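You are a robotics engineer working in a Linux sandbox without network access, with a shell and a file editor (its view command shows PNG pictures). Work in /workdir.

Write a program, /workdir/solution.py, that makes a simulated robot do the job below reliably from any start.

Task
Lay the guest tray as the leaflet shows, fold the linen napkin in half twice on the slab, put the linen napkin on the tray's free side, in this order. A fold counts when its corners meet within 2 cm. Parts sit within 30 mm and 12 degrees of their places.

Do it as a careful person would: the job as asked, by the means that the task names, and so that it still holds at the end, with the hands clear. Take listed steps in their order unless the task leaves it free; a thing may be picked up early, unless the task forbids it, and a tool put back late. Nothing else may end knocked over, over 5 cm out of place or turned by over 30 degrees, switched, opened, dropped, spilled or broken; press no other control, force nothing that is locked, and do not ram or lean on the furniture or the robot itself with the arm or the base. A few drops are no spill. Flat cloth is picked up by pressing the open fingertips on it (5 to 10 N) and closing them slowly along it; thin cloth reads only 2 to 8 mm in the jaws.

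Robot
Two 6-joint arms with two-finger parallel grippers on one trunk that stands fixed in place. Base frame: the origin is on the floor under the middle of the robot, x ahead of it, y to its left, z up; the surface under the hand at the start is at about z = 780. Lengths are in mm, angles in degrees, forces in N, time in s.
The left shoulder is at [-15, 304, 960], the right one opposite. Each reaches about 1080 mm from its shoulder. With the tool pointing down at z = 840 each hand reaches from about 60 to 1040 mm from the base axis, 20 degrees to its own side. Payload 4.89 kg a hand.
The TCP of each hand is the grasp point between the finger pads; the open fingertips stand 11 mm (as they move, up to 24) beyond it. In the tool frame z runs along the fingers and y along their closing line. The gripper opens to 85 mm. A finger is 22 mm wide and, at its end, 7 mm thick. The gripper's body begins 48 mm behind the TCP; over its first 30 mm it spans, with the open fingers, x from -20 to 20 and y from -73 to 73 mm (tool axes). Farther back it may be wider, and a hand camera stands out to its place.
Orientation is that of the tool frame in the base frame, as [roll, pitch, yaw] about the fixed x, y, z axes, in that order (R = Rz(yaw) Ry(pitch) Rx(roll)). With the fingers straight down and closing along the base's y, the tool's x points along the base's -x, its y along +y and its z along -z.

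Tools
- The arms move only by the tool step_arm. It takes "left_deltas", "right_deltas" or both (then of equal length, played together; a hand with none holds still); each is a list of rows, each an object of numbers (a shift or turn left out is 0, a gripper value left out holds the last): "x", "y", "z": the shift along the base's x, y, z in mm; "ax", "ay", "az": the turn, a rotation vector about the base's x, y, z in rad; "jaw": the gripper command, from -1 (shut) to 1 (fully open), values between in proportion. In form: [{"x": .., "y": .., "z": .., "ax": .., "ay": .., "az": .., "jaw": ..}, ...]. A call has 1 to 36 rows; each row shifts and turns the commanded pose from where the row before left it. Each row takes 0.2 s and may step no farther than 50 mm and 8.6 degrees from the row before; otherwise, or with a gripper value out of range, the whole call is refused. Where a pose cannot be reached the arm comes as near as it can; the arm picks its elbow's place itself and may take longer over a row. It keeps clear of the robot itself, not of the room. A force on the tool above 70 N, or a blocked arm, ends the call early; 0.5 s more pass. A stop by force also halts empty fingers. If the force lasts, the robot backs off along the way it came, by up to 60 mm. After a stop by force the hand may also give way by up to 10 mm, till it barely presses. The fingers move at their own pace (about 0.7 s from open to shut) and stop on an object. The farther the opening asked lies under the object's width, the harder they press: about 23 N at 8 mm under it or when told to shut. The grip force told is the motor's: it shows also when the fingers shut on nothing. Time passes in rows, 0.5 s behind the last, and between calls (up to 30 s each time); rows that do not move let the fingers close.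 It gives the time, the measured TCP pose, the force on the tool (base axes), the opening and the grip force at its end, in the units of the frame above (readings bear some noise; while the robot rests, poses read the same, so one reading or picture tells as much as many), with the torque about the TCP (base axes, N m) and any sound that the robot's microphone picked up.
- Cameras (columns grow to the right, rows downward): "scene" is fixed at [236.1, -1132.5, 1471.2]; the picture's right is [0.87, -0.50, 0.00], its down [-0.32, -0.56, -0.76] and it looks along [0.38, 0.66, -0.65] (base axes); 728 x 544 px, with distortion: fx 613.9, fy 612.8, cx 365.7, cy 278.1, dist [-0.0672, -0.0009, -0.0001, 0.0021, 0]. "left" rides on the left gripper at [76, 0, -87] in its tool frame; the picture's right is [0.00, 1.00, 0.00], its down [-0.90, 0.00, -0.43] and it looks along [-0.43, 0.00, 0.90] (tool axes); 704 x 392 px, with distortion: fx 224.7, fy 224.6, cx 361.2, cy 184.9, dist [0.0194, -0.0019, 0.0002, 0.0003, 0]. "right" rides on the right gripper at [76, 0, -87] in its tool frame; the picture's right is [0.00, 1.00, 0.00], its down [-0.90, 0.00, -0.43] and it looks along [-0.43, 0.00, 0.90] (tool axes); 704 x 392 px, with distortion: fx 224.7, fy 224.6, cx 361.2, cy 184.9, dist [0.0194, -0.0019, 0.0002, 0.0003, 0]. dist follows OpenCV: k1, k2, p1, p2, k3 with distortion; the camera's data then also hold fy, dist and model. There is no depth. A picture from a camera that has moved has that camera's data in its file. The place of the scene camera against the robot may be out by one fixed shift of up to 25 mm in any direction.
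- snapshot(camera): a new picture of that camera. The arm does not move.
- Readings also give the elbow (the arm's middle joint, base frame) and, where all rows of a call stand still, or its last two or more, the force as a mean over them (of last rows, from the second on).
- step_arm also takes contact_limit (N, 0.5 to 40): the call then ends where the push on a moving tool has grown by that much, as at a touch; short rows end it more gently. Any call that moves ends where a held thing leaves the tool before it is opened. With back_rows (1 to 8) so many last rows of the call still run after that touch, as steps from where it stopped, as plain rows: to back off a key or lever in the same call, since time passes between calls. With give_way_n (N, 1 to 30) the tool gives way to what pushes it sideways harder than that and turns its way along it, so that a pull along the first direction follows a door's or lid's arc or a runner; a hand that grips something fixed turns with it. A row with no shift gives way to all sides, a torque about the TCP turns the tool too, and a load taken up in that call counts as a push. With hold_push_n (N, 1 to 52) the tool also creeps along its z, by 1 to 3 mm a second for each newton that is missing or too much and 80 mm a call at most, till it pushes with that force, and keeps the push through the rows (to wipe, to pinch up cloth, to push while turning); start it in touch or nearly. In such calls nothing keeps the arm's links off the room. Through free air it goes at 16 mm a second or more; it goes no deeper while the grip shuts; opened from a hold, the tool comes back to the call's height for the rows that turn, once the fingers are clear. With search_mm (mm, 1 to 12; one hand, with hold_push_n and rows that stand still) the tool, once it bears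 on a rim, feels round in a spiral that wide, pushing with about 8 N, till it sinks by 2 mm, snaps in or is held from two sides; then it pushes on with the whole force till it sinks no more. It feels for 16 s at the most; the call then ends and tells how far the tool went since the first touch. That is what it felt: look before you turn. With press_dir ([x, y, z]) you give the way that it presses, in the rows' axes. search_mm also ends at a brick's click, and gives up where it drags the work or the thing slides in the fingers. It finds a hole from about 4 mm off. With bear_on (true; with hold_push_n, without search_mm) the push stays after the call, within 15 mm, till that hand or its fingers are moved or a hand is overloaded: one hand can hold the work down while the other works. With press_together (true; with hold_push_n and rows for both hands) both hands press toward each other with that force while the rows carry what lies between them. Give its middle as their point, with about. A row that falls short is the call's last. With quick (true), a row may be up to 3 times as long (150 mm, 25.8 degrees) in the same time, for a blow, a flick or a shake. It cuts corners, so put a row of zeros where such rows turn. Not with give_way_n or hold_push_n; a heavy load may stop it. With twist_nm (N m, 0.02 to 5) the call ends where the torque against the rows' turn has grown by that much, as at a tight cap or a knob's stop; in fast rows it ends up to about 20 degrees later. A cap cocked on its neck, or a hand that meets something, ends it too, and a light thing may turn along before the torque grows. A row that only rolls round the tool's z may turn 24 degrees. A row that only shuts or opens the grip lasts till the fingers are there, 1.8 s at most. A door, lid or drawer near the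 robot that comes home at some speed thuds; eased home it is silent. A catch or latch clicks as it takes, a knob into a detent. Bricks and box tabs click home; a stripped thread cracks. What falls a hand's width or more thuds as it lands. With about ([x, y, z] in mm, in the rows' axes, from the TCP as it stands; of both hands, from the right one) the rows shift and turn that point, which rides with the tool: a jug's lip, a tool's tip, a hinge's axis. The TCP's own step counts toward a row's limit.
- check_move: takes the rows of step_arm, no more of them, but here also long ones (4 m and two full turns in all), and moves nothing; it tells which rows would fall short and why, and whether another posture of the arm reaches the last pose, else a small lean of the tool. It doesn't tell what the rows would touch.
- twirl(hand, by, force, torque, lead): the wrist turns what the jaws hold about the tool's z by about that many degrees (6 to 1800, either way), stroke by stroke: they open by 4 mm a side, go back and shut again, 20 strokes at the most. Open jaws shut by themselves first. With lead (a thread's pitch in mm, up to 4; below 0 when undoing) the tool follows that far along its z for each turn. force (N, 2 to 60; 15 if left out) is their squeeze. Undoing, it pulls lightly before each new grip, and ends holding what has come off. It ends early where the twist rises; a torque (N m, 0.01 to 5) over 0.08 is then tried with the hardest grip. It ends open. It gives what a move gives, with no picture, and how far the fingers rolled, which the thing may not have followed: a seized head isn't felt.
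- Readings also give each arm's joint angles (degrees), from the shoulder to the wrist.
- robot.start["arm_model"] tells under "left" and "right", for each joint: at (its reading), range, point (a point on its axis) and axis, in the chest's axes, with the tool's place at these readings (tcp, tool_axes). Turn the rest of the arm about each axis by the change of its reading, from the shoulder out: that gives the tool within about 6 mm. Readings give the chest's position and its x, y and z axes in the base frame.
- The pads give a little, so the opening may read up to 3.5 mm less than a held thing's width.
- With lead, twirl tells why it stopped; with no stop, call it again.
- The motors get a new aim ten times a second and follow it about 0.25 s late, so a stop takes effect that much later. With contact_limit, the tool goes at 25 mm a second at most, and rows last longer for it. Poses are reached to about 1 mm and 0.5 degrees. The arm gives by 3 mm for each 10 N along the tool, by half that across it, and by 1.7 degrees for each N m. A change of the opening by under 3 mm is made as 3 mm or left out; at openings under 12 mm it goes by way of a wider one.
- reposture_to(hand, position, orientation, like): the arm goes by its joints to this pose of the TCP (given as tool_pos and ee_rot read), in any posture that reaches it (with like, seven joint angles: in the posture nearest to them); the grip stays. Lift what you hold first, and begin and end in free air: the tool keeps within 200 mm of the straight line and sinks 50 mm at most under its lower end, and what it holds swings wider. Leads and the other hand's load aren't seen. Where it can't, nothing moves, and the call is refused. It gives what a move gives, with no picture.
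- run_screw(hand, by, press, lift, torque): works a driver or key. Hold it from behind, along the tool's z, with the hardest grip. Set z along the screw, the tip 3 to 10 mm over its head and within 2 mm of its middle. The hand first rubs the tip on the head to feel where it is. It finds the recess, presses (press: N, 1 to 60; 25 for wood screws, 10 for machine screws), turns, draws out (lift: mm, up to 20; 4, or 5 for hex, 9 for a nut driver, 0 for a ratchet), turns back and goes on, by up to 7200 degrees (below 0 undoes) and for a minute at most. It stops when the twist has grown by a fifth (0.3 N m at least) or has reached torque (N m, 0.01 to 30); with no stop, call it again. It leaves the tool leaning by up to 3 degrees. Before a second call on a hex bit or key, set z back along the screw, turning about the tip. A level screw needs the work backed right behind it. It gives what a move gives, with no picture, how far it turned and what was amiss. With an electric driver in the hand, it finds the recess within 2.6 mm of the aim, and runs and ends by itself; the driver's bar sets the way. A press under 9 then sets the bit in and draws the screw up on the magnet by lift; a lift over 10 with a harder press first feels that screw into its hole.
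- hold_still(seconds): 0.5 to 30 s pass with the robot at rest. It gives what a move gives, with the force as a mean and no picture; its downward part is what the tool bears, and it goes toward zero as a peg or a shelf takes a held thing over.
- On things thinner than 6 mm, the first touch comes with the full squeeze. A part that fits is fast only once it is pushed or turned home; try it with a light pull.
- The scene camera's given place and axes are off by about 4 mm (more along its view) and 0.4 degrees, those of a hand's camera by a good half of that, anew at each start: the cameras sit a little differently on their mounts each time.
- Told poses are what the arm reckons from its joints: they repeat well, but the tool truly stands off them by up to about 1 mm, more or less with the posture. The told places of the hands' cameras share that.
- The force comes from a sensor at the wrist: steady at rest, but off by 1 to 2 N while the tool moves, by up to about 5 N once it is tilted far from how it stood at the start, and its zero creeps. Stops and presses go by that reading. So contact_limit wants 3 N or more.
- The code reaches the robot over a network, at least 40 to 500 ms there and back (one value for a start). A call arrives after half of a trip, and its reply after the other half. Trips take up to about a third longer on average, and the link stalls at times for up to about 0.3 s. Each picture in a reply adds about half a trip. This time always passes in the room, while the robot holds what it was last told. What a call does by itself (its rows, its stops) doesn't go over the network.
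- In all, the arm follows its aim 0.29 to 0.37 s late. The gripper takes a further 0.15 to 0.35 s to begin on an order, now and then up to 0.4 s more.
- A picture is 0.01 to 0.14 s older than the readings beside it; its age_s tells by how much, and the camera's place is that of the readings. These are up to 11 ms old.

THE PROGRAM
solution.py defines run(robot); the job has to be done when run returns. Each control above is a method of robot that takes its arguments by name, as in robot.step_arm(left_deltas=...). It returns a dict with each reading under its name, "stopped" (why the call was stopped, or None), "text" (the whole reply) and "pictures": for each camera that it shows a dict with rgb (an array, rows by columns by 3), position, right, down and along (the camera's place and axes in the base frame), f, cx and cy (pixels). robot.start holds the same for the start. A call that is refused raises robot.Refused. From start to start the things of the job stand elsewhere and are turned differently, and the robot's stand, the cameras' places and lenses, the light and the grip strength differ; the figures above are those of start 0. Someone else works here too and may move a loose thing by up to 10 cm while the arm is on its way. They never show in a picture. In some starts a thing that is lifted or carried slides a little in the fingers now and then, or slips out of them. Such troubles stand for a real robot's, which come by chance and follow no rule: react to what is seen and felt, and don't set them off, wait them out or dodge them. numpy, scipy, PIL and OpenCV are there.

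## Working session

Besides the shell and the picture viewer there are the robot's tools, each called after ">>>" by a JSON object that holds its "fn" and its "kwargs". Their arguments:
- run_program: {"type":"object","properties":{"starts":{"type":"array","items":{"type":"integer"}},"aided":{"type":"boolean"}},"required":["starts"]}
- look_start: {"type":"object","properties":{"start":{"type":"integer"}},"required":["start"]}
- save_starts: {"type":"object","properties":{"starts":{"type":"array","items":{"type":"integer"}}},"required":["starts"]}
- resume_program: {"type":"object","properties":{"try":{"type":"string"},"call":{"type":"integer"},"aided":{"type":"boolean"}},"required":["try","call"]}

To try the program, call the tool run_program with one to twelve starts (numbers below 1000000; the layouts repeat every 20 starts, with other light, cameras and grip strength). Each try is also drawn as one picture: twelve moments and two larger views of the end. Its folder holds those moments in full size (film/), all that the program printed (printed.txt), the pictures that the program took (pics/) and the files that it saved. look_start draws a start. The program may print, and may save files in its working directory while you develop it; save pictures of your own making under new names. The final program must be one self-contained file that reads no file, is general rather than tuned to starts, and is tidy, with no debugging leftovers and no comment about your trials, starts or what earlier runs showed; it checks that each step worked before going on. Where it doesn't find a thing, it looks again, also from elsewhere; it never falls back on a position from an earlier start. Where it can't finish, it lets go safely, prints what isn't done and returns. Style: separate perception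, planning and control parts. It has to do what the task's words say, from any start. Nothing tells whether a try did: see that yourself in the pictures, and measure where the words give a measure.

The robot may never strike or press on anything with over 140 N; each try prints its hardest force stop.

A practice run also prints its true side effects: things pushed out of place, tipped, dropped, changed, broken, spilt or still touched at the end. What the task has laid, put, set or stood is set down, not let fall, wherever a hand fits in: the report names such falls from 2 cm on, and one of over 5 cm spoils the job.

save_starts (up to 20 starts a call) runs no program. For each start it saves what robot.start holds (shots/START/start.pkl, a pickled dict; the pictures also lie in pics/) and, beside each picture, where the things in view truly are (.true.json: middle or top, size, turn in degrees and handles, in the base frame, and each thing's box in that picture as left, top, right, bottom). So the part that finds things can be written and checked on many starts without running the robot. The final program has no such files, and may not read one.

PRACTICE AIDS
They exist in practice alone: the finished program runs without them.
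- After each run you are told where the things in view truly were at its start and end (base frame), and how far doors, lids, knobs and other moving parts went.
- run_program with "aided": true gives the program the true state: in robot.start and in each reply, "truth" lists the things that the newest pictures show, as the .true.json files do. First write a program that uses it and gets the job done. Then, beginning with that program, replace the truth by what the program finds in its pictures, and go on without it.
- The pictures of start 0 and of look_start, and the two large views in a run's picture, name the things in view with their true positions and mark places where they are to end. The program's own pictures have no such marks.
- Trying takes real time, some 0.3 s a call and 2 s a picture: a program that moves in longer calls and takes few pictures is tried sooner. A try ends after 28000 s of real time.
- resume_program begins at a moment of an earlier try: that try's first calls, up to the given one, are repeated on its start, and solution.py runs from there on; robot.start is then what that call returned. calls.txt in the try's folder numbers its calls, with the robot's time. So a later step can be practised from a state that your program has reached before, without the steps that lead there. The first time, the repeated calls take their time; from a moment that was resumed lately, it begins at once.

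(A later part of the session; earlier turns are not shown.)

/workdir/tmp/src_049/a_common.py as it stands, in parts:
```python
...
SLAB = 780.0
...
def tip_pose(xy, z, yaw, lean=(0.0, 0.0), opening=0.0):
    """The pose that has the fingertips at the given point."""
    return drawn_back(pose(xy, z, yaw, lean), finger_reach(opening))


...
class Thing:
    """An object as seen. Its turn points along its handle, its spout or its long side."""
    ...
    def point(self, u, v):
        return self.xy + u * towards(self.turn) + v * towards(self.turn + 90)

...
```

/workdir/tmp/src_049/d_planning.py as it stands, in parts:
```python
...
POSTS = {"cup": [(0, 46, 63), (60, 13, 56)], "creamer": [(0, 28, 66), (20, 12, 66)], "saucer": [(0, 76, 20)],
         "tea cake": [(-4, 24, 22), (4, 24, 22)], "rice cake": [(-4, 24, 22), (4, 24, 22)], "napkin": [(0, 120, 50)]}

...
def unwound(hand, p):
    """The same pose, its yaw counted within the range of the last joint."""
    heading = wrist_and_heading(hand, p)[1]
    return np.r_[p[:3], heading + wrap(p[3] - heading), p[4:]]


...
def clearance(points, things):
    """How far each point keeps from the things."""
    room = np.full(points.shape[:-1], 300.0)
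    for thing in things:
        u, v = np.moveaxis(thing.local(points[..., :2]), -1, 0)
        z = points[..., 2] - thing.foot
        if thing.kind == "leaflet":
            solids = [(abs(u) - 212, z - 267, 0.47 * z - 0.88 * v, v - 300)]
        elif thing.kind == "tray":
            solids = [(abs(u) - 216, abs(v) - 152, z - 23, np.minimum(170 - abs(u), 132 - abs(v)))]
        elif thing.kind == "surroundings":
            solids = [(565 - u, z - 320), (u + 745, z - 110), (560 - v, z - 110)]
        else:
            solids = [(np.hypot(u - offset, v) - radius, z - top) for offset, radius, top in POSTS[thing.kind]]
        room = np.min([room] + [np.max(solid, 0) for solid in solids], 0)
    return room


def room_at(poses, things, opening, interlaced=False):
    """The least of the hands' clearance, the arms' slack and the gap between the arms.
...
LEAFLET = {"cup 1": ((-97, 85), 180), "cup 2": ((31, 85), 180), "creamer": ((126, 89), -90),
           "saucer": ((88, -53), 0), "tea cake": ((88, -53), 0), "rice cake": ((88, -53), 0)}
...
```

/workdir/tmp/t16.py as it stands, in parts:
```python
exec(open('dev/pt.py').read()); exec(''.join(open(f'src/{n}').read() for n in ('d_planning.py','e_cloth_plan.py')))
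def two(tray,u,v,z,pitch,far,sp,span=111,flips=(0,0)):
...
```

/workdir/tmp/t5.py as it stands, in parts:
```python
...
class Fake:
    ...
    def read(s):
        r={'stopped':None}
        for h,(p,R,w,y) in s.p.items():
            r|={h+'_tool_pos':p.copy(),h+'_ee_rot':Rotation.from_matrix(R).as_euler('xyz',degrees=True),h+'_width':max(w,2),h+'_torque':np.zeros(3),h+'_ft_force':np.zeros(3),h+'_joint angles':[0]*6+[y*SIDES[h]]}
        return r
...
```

View /workdir/tmp/a.png

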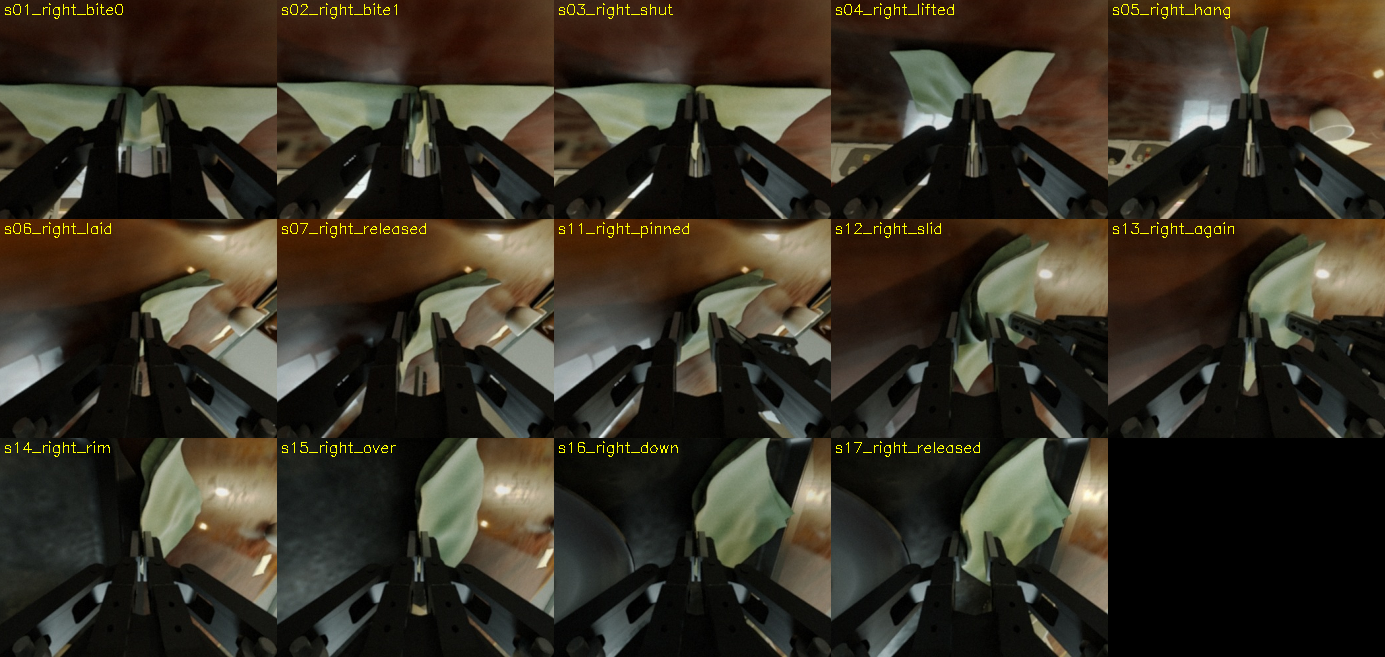

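```bash
cd /workdir
cat > tmp/t17.py <<'E'
exec(open('dev/pt.py').read()); exec(''.join(open(f'src/{n}').read() for n in ('d_planning.py','e_cloth_plan.py')))
for txy in ((400,-260),(500,-210),(603,-409),(437,-347),(450,-360)):
    tray=Thing('tray',np.array(txy,float),-90); things=[tray,replace(tray,kind='surroundings'),Thing('leaflet',tray.point(-100,278),-90)]+[Thing(n.rstrip(' 12'),tray.point(*uv),-90+t,783+{'tea cake':6,'rice cake':28}.get(n,0)) for n,(uv,t) in LEAFLET.items()]
    r=[]
    for u in (-330,-400):
      for (pa,sa,pb,off) in ((15,15,48,6),(10,20,45,6),(20,25,45,6),(0,15,40,6),(15,25,50,0),(30,32,30,8)):
        A=unwound('left',tip_pose(tray.point(u,-48+49.5),SLAB+12,180,(-sa,pa))); B=unwound('right',tip_pose(tray.point(u,-48-off),SLAB+16,0,(0,pb),22))
        r.append(round(room_at({'left':A,'right':B},things,22)))
    print(txy,r)
E
python tmp/t17.py
```

```text
(400, -260) [-1, 8, 9, 7, -1, 2, -1, 8, 13, 7, 9, 2]
(500, -210) [-1, 8, 9, 7, -1, 2, -1, 4, 13, -8, 9, 2]
(603, -409) [-1, 8, 9, 7, -1, -41, -1, 8, 12, 7, 9, 2]
(437, -347) [-1, 8, 9, 7, -1, 2, -1, 8, 13, 7, 9, 2]
(450, -360) [-1, 8, 9, 7, -1, 2, -1, 8, 13, 7, 9, 2]
```

```bash
cd /workdir && ls && wc -l src/* dev/*.py
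```

```text
__pycache__
build.sh
dev
pics
runs
shots
solution.py
src
start0
tmp
    99 src/a_common.py
   220 src/b_perception.py
    95 src/c_cloth_view.py
   252 src/d_planning.py
   243 src/e_cloth_plan.py
   100 src/f_control.py
   197 src/g_tray.py
   192 src/h_napkin.py
    26 dev/arms.py
    47 dev/base0.py
   187 dev/base1.py
     9 dev/big.py
    18 dev/c1.py
    20 dev/c2.py
    18 dev/d1.py
    27 dev/e1.py
    19 dev/e2.py
    67 dev/e3.py
     7 dev/ev.py
    78 dev/exp.py
    90 dev/fold.py
    11 dev/geo.py
    16 dev/k1.py
    12 dev/mont.py
     9 dev/mont2.py
    19 dev/ortho.py
    13 dev/pairs.py
    39 dev/pt.py
    21 dev/seq.py
     9 dev/shots.py
     5 dev/sub.py
    13 dev/tc.py
    24 dev/tk.py
    41 dev/variants.py
   108 dev/wrap.py
     9 dev/zoom.py
  2360 total
```

```bash
cd /workdir && cat src/a_common.py src/f_control.py
```

```text
"""Lay the guest tray, fold the linen napkin twice on the slab and put it on the tray.

Lengths are in mm, angles in degrees, places in the robot's base frame. A hand pose is
[x, y, z, yaw, lean_x, lean_y]: the tool points down, is turned by yaw, and its fingers then
lean toward (lean_x, lean_y) by the length of that vector.
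"""
from dataclasses import dataclass, replace
from itertools import product

import cv2
import numpy as np
from scipy.sparse.csgraph import shortest_path
from scipy.spatial.transform import Rotation

SLAB = 780.0
UP = np.array([0.0, 0.0, 1.0])
HANDS = ("left", "right")


class Failure(Exception):
    """A step of the job cannot be done."""


# ---------------------------------------------------------------- geometry

def wrap(angle, period=360):
    return (angle + period / 2) % period - period / 2


def towards(angle):
    return np.stack([np.cos(np.radians(angle)), np.sin(np.radians(angle))], -1)


def bearing(vector):
    return np.degrees(np.arctan2(vector[1], vector[0]))


def length(vector):
    return np.linalg.norm(vector, axis=-1)


def at_height(xy, z):
    xy = np.asarray(xy, float)[..., :2]
    return np.concatenate([xy, np.broadcast_to(z, xy.shape[:-1])[..., None]], -1)


def pose(xy, z, yaw=0.0, lean=(0.0, 0.0)):
    return np.array([xy[0], xy[1], z, yaw, lean[0], lean[1]], float)


def tool_axes(p):
    """The tool's x, y and z axes as columns."""
    c, s = towards(p[3])
    upright = np.array([[-c, -s, 0.0], [-s, c, 0.0], [0.0, 0.0, -1.0]])
    return cv2.Rodrigues(np.radians([p[5], -p[4], 0.0]))[0] @ upright


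def shifted(p, shift):
    return p + np.r_[shift, 0.0, 0.0, 0.0]


def raised(p, rise):
    return shifted(p, rise * UP)


def at_level(p, z):
    return raised(p, z - p[2])


def drawn_back(p, distance):
    return shifted(p, -distance * tool_axes(p)[:, 2])


def finger_reach(opening):
    """How far the fingertips stand beyond the TCP."""
    return np.sqrt(57.5 ** 2 - (opening / 2 - 5.5) ** 2) - 33


def tip_pose(xy, z, yaw, lean=(0.0, 0.0), opening=0.0):
    """The pose that has the fingertips at the given point."""
    return drawn_back(pose(xy, z, yaw, lean), finger_reach(opening))


@dataclass
class Thing:
    """An object as seen. Its turn points along its handle, its spout or its long side."""
    kind: str
    xy: np.ndarray
    turn: float = 0.0
    foot: float = SLAB
    score: float = 1.0

    def point(self, u, v):
        return self.xy + u * towards(self.turn) + v * towards(self.turn + 90)

    def local(self, xy):
        return (xy - self.xy) @ np.stack([towards(self.turn), towards(self.turn + 90)], -1)


# ---------------------------------------------------------------- control

def jaw(opening):
    return float(np.clip(opening / 42.5 - 1, -1, 1))


def row(shift=(0, 0, 0), turn=(0, 0, 0)):
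    return dict(zip(("x", "y", "z", "ax", "ay", "az"), map(float, (*shift, *turn))))


class Arms:
    """Both arms, with their latest readings."""

    def __init__(self, robot):
        self.robot, self.readings = robot, robot.start
        self.camera_offsets = {hand: np.zeros(3) for hand in HANDS}

    def pose(self, hand):
        axes = Rotation.from_euler("xyz", self.readings[f"{hand}_ee_rot"], degrees=True).as_matrix()
        lean = np.degrees(np.arccos(np.clip(-axes[2, 2], -1, 1))) * towards(bearing(axes[:, 2]))
        yaw = -bearing(tool_axes(pose((0, 0), 0, 0, lean)).T @ axes[:, 0])
        joints = self.readings[f"{hand}_joint angles"]
        wound = SIDES[hand] * (joints[6] - joints[0])
        return np.r_[self.readings[f"{hand}_tool_pos"], wound + wrap(yaw - wound), lean]

    def poses(self):
        return {hand: self.pose(hand) for hand in HANDS}

    def opening(self, hand):
        return self.readings[f"{hand}_width"]

    def look(self, hand):
        picture = self.robot.snapshot(camera=hand)["pictures"][hand]
        return View(picture, self.pose(hand), self.opening(hand), self.camera_offsets[hand])

    def send(self, rows, **options):
        """Play the hands' rows; False if something stopped them."""
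        for first in range(0, len(next(iter(rows.values()))), 36):
            self.readings = self.robot.step_arm(**{f"{hand}_deltas": rows[hand][first:first + 36] for hand in rows},
                                                **options)
            if self.readings["stopped"]:
                return False
        return True

    def move(self, paths, step=40, opening=None, **options):
        """Take the hands through their poses together; False if they did not get to the last."""
        cut = in_steps([[self.pose(hand), *path] for hand, path in paths.items()], step, 8)
        rows = {hand: [row(b[:3] - a[:3], Rotation.from_matrix(tool_axes(b) @ tool_axes(a).T).as_rotvec())
                       for a, b in zip(poses, poses[1:])] for hand, poses in zip(paths, cut)}
        for hand in paths if opening is not None else ():
            rows[hand][0]["jaw"] = jaw(opening)
        return self.send(rows, **options) and all(
            length(self.pose(hand)[:3] - path[-1][:3]) < 8 for hand, path in paths.items())

    def grip(self, hands, opening):
        self.send({hand: [{"jaw": jaw(opening)}] for hand in hands})

    def withdraw(self, hands, distance=0.0):
        """Draw the fingers back along themselves, then up to the travelling level."""
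        backs = {hand: drawn_back(self.pose(hand), distance) for hand in hands}
        self.move({hand: [p, at_level(p, max(p[2], TRAVEL_LEVEL))] for hand, p in backs.items()}, step=25)

    def travel(self, goals, things, opening=85):
        """Bring empty hands to their poses, and a hand that has none to rest."""
        resting = {hand: resting_pose(hand) for hand in HANDS if hand not in goals}
        paths, room = transit(self.poses(), goals | resting, things, opening)
        if room < 4 and resting and goals:
            self.move(transit(self.poses(), resting, things, opening)[0])
            paths, room = transit(self.poses(), goals, things, opening)
        return self.move(paths, opening=opening)

    def retire(self, hand, things):
        """Bring an empty hand to rest while the other stays."""
        self.move(transit(self.poses(), {hand: resting_pose(hand)}, things, 85)[0], opening=85)

    def pinch(self, shifts, opening, force):
        """Press the open fingertips on cloth, shift them and close them along it; True if all hold some."""
        openings = [*np.linspace(opening, 15, 1 + int(opening / 7))[1:], 0]
        self.send({hand: [row()] * 5 for hand in shifts}, hold_push_n=force)
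        self.send({hand: [row(at_height(shift / 3, 0.0))] * 3 + [{"jaw": jaw(w)} for w in openings]
                   for hand, shift in shifts.items()}, hold_push_n=force)
        self.send({hand: [dict(row(0.33 * force * UP), jaw=jaw(0))] + [row()] * 2 for hand in shifts})
        return self.holding(shifts)

    def gather(self, hand, first, last, force=8):
        """Press the open fingertips on cloth and close them part of the way, which raises a hump."""
        self.send({hand: [row()] * 5}, hold_push_n=force)
        self.send({hand: [{"jaw": jaw(w)} for w in np.linspace(first, last, 6)[1:]] + [row()] * 3}, hold_push_n=force)

    def holding(self, hands):
        return all(0.6 < self.opening(hand) < 22 for hand in hands)

    def smooth(self, shifts, first, last, force=8):
        """Press the fingertips on cloth and open them along it, while the hands shift."""
        openings = np.linspace(first + 14, last, int((last - first) / 6))
        self.send({hand: [row()] * 5 for hand in shifts}, hold_push_n=force)
        self.send({hand: [dict(row(at_height(shift / len(openings), 0.0)), jaw=jaw(w)) for w in openings] + [row()] * 3
                   for hand, shift in shifts.items()}, hold_push_n=force)
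```

```bash
cd /workdir && cat dev/exp.py dev/variants.py dev/wrap.py build.sh
```

```text
def snap(arms, name, hands=HANDS):
    L('   ', name, [arms.opening(h) for h in HANDS], _nap())
    _S['k'] = _S.get('k', 0) + 1
    for h in hands if SNAP else ():
        cv2.imwrite(f"s{_S['k']:02d}_{h}_{name}.jpg", arms.robot.r.snapshot(camera=h)['pictures'][h]['rgb'][:, :, ::-1])


def close_on(arms, hands, first, last, force=8, step=4.5):
    arms.send({h: [row()] * 5 for h in hands}, hold_push_n=force)
    arms.send({h: [{'jaw': jaw(w)} for w in np.linspace(first, last, 1 + int(round((first - last) / step)))[1:]] + [row()] * 2 for h in hands}, hold_push_n=force)


def deep_fold(s):
    arms = s.arms
    box, half = s.measure()
    drapes = []
    for tail, u in product((box.turn, box.turn + 180), (-350, -410, -470)):
        grips = [(*(box.xy + end * (half[1] - EDGE2) * towards(tail + 90)), tail + 90) for end in (1, -1)]
        drapes += two_handed(*grips, [tail], s.table.tray.point(u, -45) - (22, 0), 137 - FIN, 90, headings=(-90,), opening=BITES[-1][0], splay=13, pitch=PITCH2, rest=16)
    drapes = [d for d in drapes if d.grips['right'][0] < d.grips['left'][0]]
    d = best_drape(drapes, s.things) or best_drape([replace(x, splay=21) for x in drapes], s.things)
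    _S['tag'] = 'fold_again'; _drape(s, d)
    follow = lambda way, **k: arms.move({h: [p[h] for p in way] for h in HANDS}, **k)
    arms.travel(d.hover(SLAB + 70), s.things, BITES[0][0])
    follow([d.hover(SLAB + 8)], step=20)
    for i, (w, to) in enumerate(BITES):
        if i: arms.grip(HANDS, w)
        close_on(arms, HANDS, w, to)
        arms.send({h: [row((5 if i < len(BITES) - 1 else LIFT) * UP), row(), row()] for h in HANDS}); snap(arms, f'bite{i}')
    arms.grip(HANDS, 0); snap(arms, 'shut')
    follow(d.lifting()[:1], step=20); snap(arms, 'lifted')
    follow(d.lifting()[1:], step=30); snap(arms, 'hang')
    follow(d.laying(), step=22); snap(arms, 'laid')
    arms.grip(HANDS, 22); snap(arms, 'released'); worst()
    arms.withdraw(['left'], 45)
    base = Thing('napkin', d.end, d.heading + 180)
    C = np.array(_nap(), float)
    if NEATEN and length(C[:, None] - C).max() > 15: neaten(s, base)
    pin = lambda z: unwound('left', tip_pose(base.point(70, -30), SLAB + z, 180, 12 * towards(-90)))
    arms.move({'left': [pin(60), pin(10)]}, step=25, opening=0)
    arms.send({'left': [row()] * 5}, hold_push_n=4, press_dir=[0, 0, -1]); snap(arms, 'pinned', ['right'])
    yaw = arms.pose('right')[3]
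    arms.move({'right': [tip_pose(d.end, SLAB + 16, yaw, PITCH2 * towards(base.turn), 22)]}, step=10); snap(arms, 'slid', ['right'])
    arms.grip(['right'], 0); snap(arms, 'again', ['right'])
    arms.withdraw(['left'], 60); arms.retire('left', s.things); worst()
    if arms.holding(['right']): tow(s, d, yaw)


def worst():
    C = np.array(_nap(), float); L('WORST', length(C[:, None] - C).max().round())


def neaten(s, base):
    arms, hand = s.arms, 'left'
    C = np.array(_nap(), float)[:, :2]; L('base', base.local(C))
    a, b = base.local(C)[:, 0].max(), np.median(base.local(C)[:, 1])
    at = lambda u, z: unwound(hand, tip_pose(base.point(u, b - 10 * np.sign(b)), SLAB + z, 180))
    arms.move({hand: [at(a + 11, 60), at(a + 11, 5)]}, step=25, opening=0)
    arms.send({hand: [row()] * 4}, hold_push_n=3); snap(arms, 'on', [hand])
    arms.send({hand: [row(at_height(-3 * towards(base.turn), 0.))] * 6 + [row()]}, hold_push_n=3); snap(arms, 'pushed', [hand])
    arms.move({hand: [raised(arms.pose(hand), 40)]}, step=15); snap(arms, 'neat', [hand]); worst()


def tow(s, d, yaw):
    arms, tray, hand = s.arms, s.table.tray, 'right'
    _S['tag'] = 'serve'
    yaw += wrap(tray.turn - d.heading)
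    end = FREE_SIDE[0] + 68 - FIN
    at = lambda u, z, lean: tip_pose(tray.point(u, FREE_SIDE[1] - 4), SLAB + z, yaw, -lean * towards(tray.turn))
    u0 = tray.local(d.end)[0]
    arms.move({hand: [at(u0 + 20, 20, 35), at(-250, Z3, 35), at(-200, Z3, 35)]}, step=16); snap(arms, 'rim', [hand])
    arms.move({hand: [at(-120, Z3, 35)]}, step=16); snap(arms, 'over', [hand])
    arms.move({hand: [at(end - 25, 24, 30), at(end, 17, 30)]}, step=12); snap(arms, 'down', [hand])
    arms.grip([hand], 20); snap(arms, 'released', [hand])
    arms.withdraw([hand], 40)
    s.table.look_at(tray.point(*FREE_SIDE), 230, ahead=0.2); L('  free', _nap()); worst()
VARIANTS = [dict(BITES=((40, 28), (56, 14)), FIN=30, LIFT=4, EDGE2=13, PITCH2=35, NEATEN=1, Z3=38)]
RESUME, SNAP, AT = 'deep_fold', True, (596., 113.)
FAST = True


def _survey(s):
    T = s.arms.readings['truth']; cups = []
    for t in T:
        k = {v: k for k, v in _NAME.items()}.get(t['name']) or ('napkin' if 'napkin' in t['name'] else None)
        if not k or k == 'leaflet': continue
        c, y = np.array(t['centre'][:2]), t.get('yaw', 0)
        if k == 'cup': cups.append(Thing(k, c - 13.5 * towards(y), y))
        else: s.known[k] = Thing(k, c, y - 90 * (k == 'creamer') - 180 * (k == 'tray' and y > 0))
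    s.known['cup 1'], s.known['cup 2'] = sorted(cups, key=lambda c: -c.xy[1])
    s.known['surroundings'] = replace(s.tray, kind='surroundings')
    s.find_leaflet()
    for h in HANDS: s.known['saucer'] = s.calibrate(h, s.known['saucer'])
    for k in ('cup 2', 'creamer', 'tea cake', 'rice cake'): LEAFLET.pop(k)
if FAST: Table.survey = _survey


def _closeup(name):
    f = getattr(Napkin, name)
    def g(s):
        r = f(s)
        if r:
            _S['tag'] = 'close ' + name
            s.table.look_at(s.seen.centre, 210, ahead=0.2)
        return r
    setattr(Napkin, name, g)
_closeup('fold_again'); _closeup('serve')


def _resume(robot):
    arms = Arms(robot); table = Table(arms)
    tray = Thing('tray', np.array([437., -347.]), -90)
    table.known = {'tray': tray, 'surroundings': replace(tray, kind='surroundings', xy=tray.xy + (0, 40)), 'leaflet': Thing('leaflet', np.array([778., -259.]), -95)}
    for n, (uv, t) in dict(LEAFLET).items(): table.known[n] = Thing(n.rstrip(' 12'), tray.point(*uv), -90 + t, 783)
    arms.camera_offsets = {'left': np.array([-1.3, -1.9, 0]), 'right': np.array([3, 1.9, 0])}
    napkin = Napkin(arms, table); napkin.last = Drape({}, 0, None, 180, 0, 0)
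    globals()[RESUME](napkin, *([] if napkin.look(np.array(AT)) else []))


# ================= development wrapper (never in the final file)
import pickle, os, time, traceback
np.set_printoptions(precision=1, suppress=True, linewidth=250)
_log = open('log.txt', 'w', buffering=1); _S = {'n': 0, 'truth': [], 'clock': 0, 'tag': '', 'ev': []}
def L(*a): print(f"[{_S['clock']:.0f}]", *a, file=_log)
def _nap():
    n = [t for t in _S['truth'] if t['name'] == 'linen napkin']
    return np.array(n[0]['own_corners']).round().astype(int).tolist() if n else None
class _Robot:
    def __init__(s, r): s.r = r; s.start = r.start; s.Refused = r.Refused; s.last = r.start
    def _seen(s, r):
        _S['clock'] = r.get('clock', _S['clock']); _S['truth'] = r.get('truth') or _S['truth']; return r
    def step_arm(s, **k):
        r = s._seen(s.r.step_arm(**k)); s.last = r
        hs = [h for h in HANDS if h + '_deltas' in k]
        _S['ev'].append((_S['clock'], _S['tag'], {h: (r[h + '_tool_pos'], r[h + '_ee_rot'], r[h + '_width']) for h in hs}, _nap()))
        if 'hold_push_n' in k: L('      push', len(k[hs[0] + '_deltas']), [(r[h + '_width'], round(r[h + '_ft_force'][2], 1)) for h in hs])
        if r['stopped'] and 'as was asked' not in r['stopped']: L('STOPPED', r['stopped'][:150])
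        for l in r['text'].split('\n'):
            if 'short by' in l or 'sound' in l.lower() or 'microphone' in l: L('TEXT', l[:200])
        return r
    def snapshot(s, camera):
        r = s._seen(s.r.snapshot(camera=camera)); _S['n'] += 1
        pickle.dump((r['pictures'][camera], r.get('truth'), {k: v for k, v in s.last.items() if k.startswith(camera)}), open(f"p{_S['n']:03d}_{camera}_{_S['tag'].replace(' ', '_')}.pkl", 'wb'))
        return r
def _hook(owner, name, before=None, after=None, tag=None):
    f = owner[name] if isinstance(owner, dict) else getattr(owner, name)
    def g(*a, **k):
        old = _S['tag']
        if tag: _S['tag'] = tag(*a) if callable(tag) else tag
        if before: before(*a, **k)
        try: r = f(*a, **k)
        finally: _S['tag'] = old
        if after: after(r, *a, **k)
        return r
    owner.__setitem__(name, g) if isinstance(owner, dict) else setattr(owner, name, g)
_NAME = {'tray': 'guest tray', 'cup': 'teacup', 'creamer': 'creamer', 'saucer': 'tea saucer', 'tea cake': 'wrapped tea cake', 'rice cake': 'wrapped rice cake', 'leaflet': 'leaflet'}
def _err(f):
    out = []
    for t in _S['truth']:
        if t['name'] != _NAME.get(f.kind): continue
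        c = np.array(t['centre'][:2]); y = t['yaw']
        if f.kind == 'cup': c = c - 13.5 * towards(y)
        if f.kind == 'creamer': y -= 90
        if f.kind == 'leaflet': c = c - 96 * towards(y + 90)
        out.append((length(c - f.xy), f"err {f.xy - c} {wrap(f.turn - y, 360 if f.kind in ('cup', 'creamer') else 180):.0f} tilt {t.get('tilt')}"))
    return f'{f.xy} {f.turn:.0f} s{f.score:.2f} ' + (min(out)[1] if out else '')
G = globals()
_hook(Table, 'examine', after=lambda r, s, n, g: L('examine', n, r, _err(s.known[n]) if r else g.xy))
_hook(Table, 'confirm_tray', after=lambda r, s: L('tray', r, _err(s.tray)), tag='tray')
_hook(Table, 'find_leaflet', after=lambda r, s: L('leaflet', _err(s.known['leaflet']) if 'leaflet' in s.known else None), tag='leaflet')
_hook(Table, 'search', before=lambda s, n, *a: L('search', n), tag='search')
_hook(G, 'refine', after=lambda r, v, t: L('  pre', _err(r), 'moved', length(r.xy - t.xy).round(1)) if _S['tag'].startswith('carry') else None)
_hook(Table, 'calibrate', after=lambda r, s, h, t: L('calibrated', h, s.arms.camera_offsets[h], _err(r)))
_hook(G, 'plan_carry', after=lambda r, *a: L('  plan', r[0], r[1][0], r[1][-1], len(r[1])))
_hook(G, 'carry_part', before=lambda a, t, n: L('carry', n), tag=lambda a, t, n: 'carry ' + n)
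_hook(G, 'lay_part', tag=lambda a, t, n: n, after=lambda r, a, t, n: L('LAID', n, t.tray.local(t.known[n].xy), round(wrap(t.known[n].turn - t.tray.turn))))
_hook(G, 'transit', after=lambda r, *a: L('  transit room', round(r[1]), {h: p[-1] for h, p in r[0].items()}) if r[1] < 4 else None)
def _moved(r, s, paths, *a, **k):
    e = max(length(s.pose(h)[:3] - p[-1][:3]) for h, p in paths.items())
    if 'contact_limit' in k: L('    guarded', r, [(s.pose(h)[:3] - p[-1][:3]).round(1).tolist() for h, p in paths.items()], [s.opening(h) for h in paths])
    elif e > 3: L('    off', round(e, 1), r, {h: (s.pose(h) - p[-1]).round(1).tolist() for h, p in paths.items()})
_hook(Arms, 'move', after=_moved)
_hook(Arms, 'pinch', after=lambda r, s, hs, *a: L('  pinch', [s.opening(h) for h in hs], _nap()))
_hook(Napkin, 'release', before=lambda s, d, ok: L('  laid', ok, [s.arms.opening(h) for h in d.grips], _nap()), after=lambda r, s, d, ok: L('  free', _nap()))
def _drape(s, d, **k):
    L('DRAPE', _S['tag'], {h: np.array(g).round().tolist() for h, g in d.grips.items()}, 'tail', round(d.tail), 'end', d.end, 'head', round(d.heading), 'hang', round(d.hang), 'room', np.array(d.merit(s.things)))
    _S['ev'].append((_S['clock'], 'DRAPE', _S['n'], _S['tag'], d.__dict__.copy()))
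_hook(Napkin, 'perform', before=_drape)
_hook(Napkin, 'stroke', before=lambda s, c, i, n, o: L('  stroke', c, n, o))
def _step(name):
    def after(r, s, *a, **k):
        if not _S.get('scoop'): return
        L('   ', name, {h: (s.pose(h).round().astype(int).tolist(), s.opening(h), np.round(s.readings[h + '_ft_force']).tolist()) for h in _S['scoop'][:1 + (name == 'gather')]}, _nap())
        if SNAP and name != 'travel':
            _S['k'] = _S.get('k', 0) + 1
            for h in _S['scoop'][:1 + (SNAP > 1)]:
                cv2.imwrite(f"s{_S['k']:02d}_{h}_{name}.jpg", s.robot.r.snapshot(camera=h)['pictures'][h]['rgb'][:, :, ::-1])
    return after
for _n in ('move', 'grip', 'gather'): _hook(Arms, _n, after=_step(_n))
_move = Arms.move
def _piecewise(s, paths, *a, **k):
    n = len(next(iter(paths.values())))
    if not (SNAP and _S.get('scoop') and n > 5): return _move(s, paths, *a, **k)
    return all(_move(s, {h: p[i:i + 2] for h, p in paths.items()}, *a, **k) for i in range(0, n, 2))
Arms.move = _piecewise
def _scooping(s, sc, way, *a):
    _S['scoop'] = [sc.hand, other(sc.hand)]; L('SCOOP', sc, 'room', round(sc.room(way, s.things)))
_hook(Napkin, 'carry_by_hem', before=_scooping, after=lambda r, *a: (_S.pop('scoop'), L('  free', r, _nap())))
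def _looked(r, s, *a, **k):
    try: b, h = r.rectangle(); x = f'rect {b.xy} {b.turn:.1f} {2 * h} gaps {r.gaps(corners_of(b, h))}'
    except Exception: x = ''
    L('  seen', _S['n'], f'area {r.area / 275 ** 2:.2f}', r.whole, x, _nap())
_hook(Napkin, 'look', after=_looked)
for _n in ('spread', 'iron', 'fold_once', 'fold_again', 'serve'): _hook(Napkin, _n, tag=_n, after=lambda r, s, n=_n: L('DONE', n, r, _nap()))
_run = run
def run(robot):
    start = os.path.basename(os.getcwd())
    for i in range(1000):
        try: os.close(os.open(f'/workdir/tmp/v/{i}', os.O_CREAT | os.O_EXCL)); break
        except (FileExistsError): pass
        except OSError: i = 0; break
    v = VARIANTS[i % len(VARIANTS)]; G.update(v); L('variant', i, {k: str(x).replace(' ', '').replace(',', '_').strip('()') for k, x in v.items()}, start)
    try: (_resume if RESUME else _run)(_Robot(robot))
    except Exception: L(traceback.format_exc()); print('crash', traceback.format_exc()[-300:])
    pickle.dump(_S['ev'], open('events.pkl', 'wb')); L('END cpu', round(time.process_time()))
#!/bin/bash
# ./build.sh          final file;  ./build.sh dev   with logging wrapper and dev/variants.py
cd /workdir; cat src/*.py > solution.py
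if [ "$1" = dev ]; then cat dev/variants.py dev/exp.py dev/wrap.py >> solution.py; rm -f tmp/v/*; fi
python -m py_compile solution.py && wc -l solution.py
```

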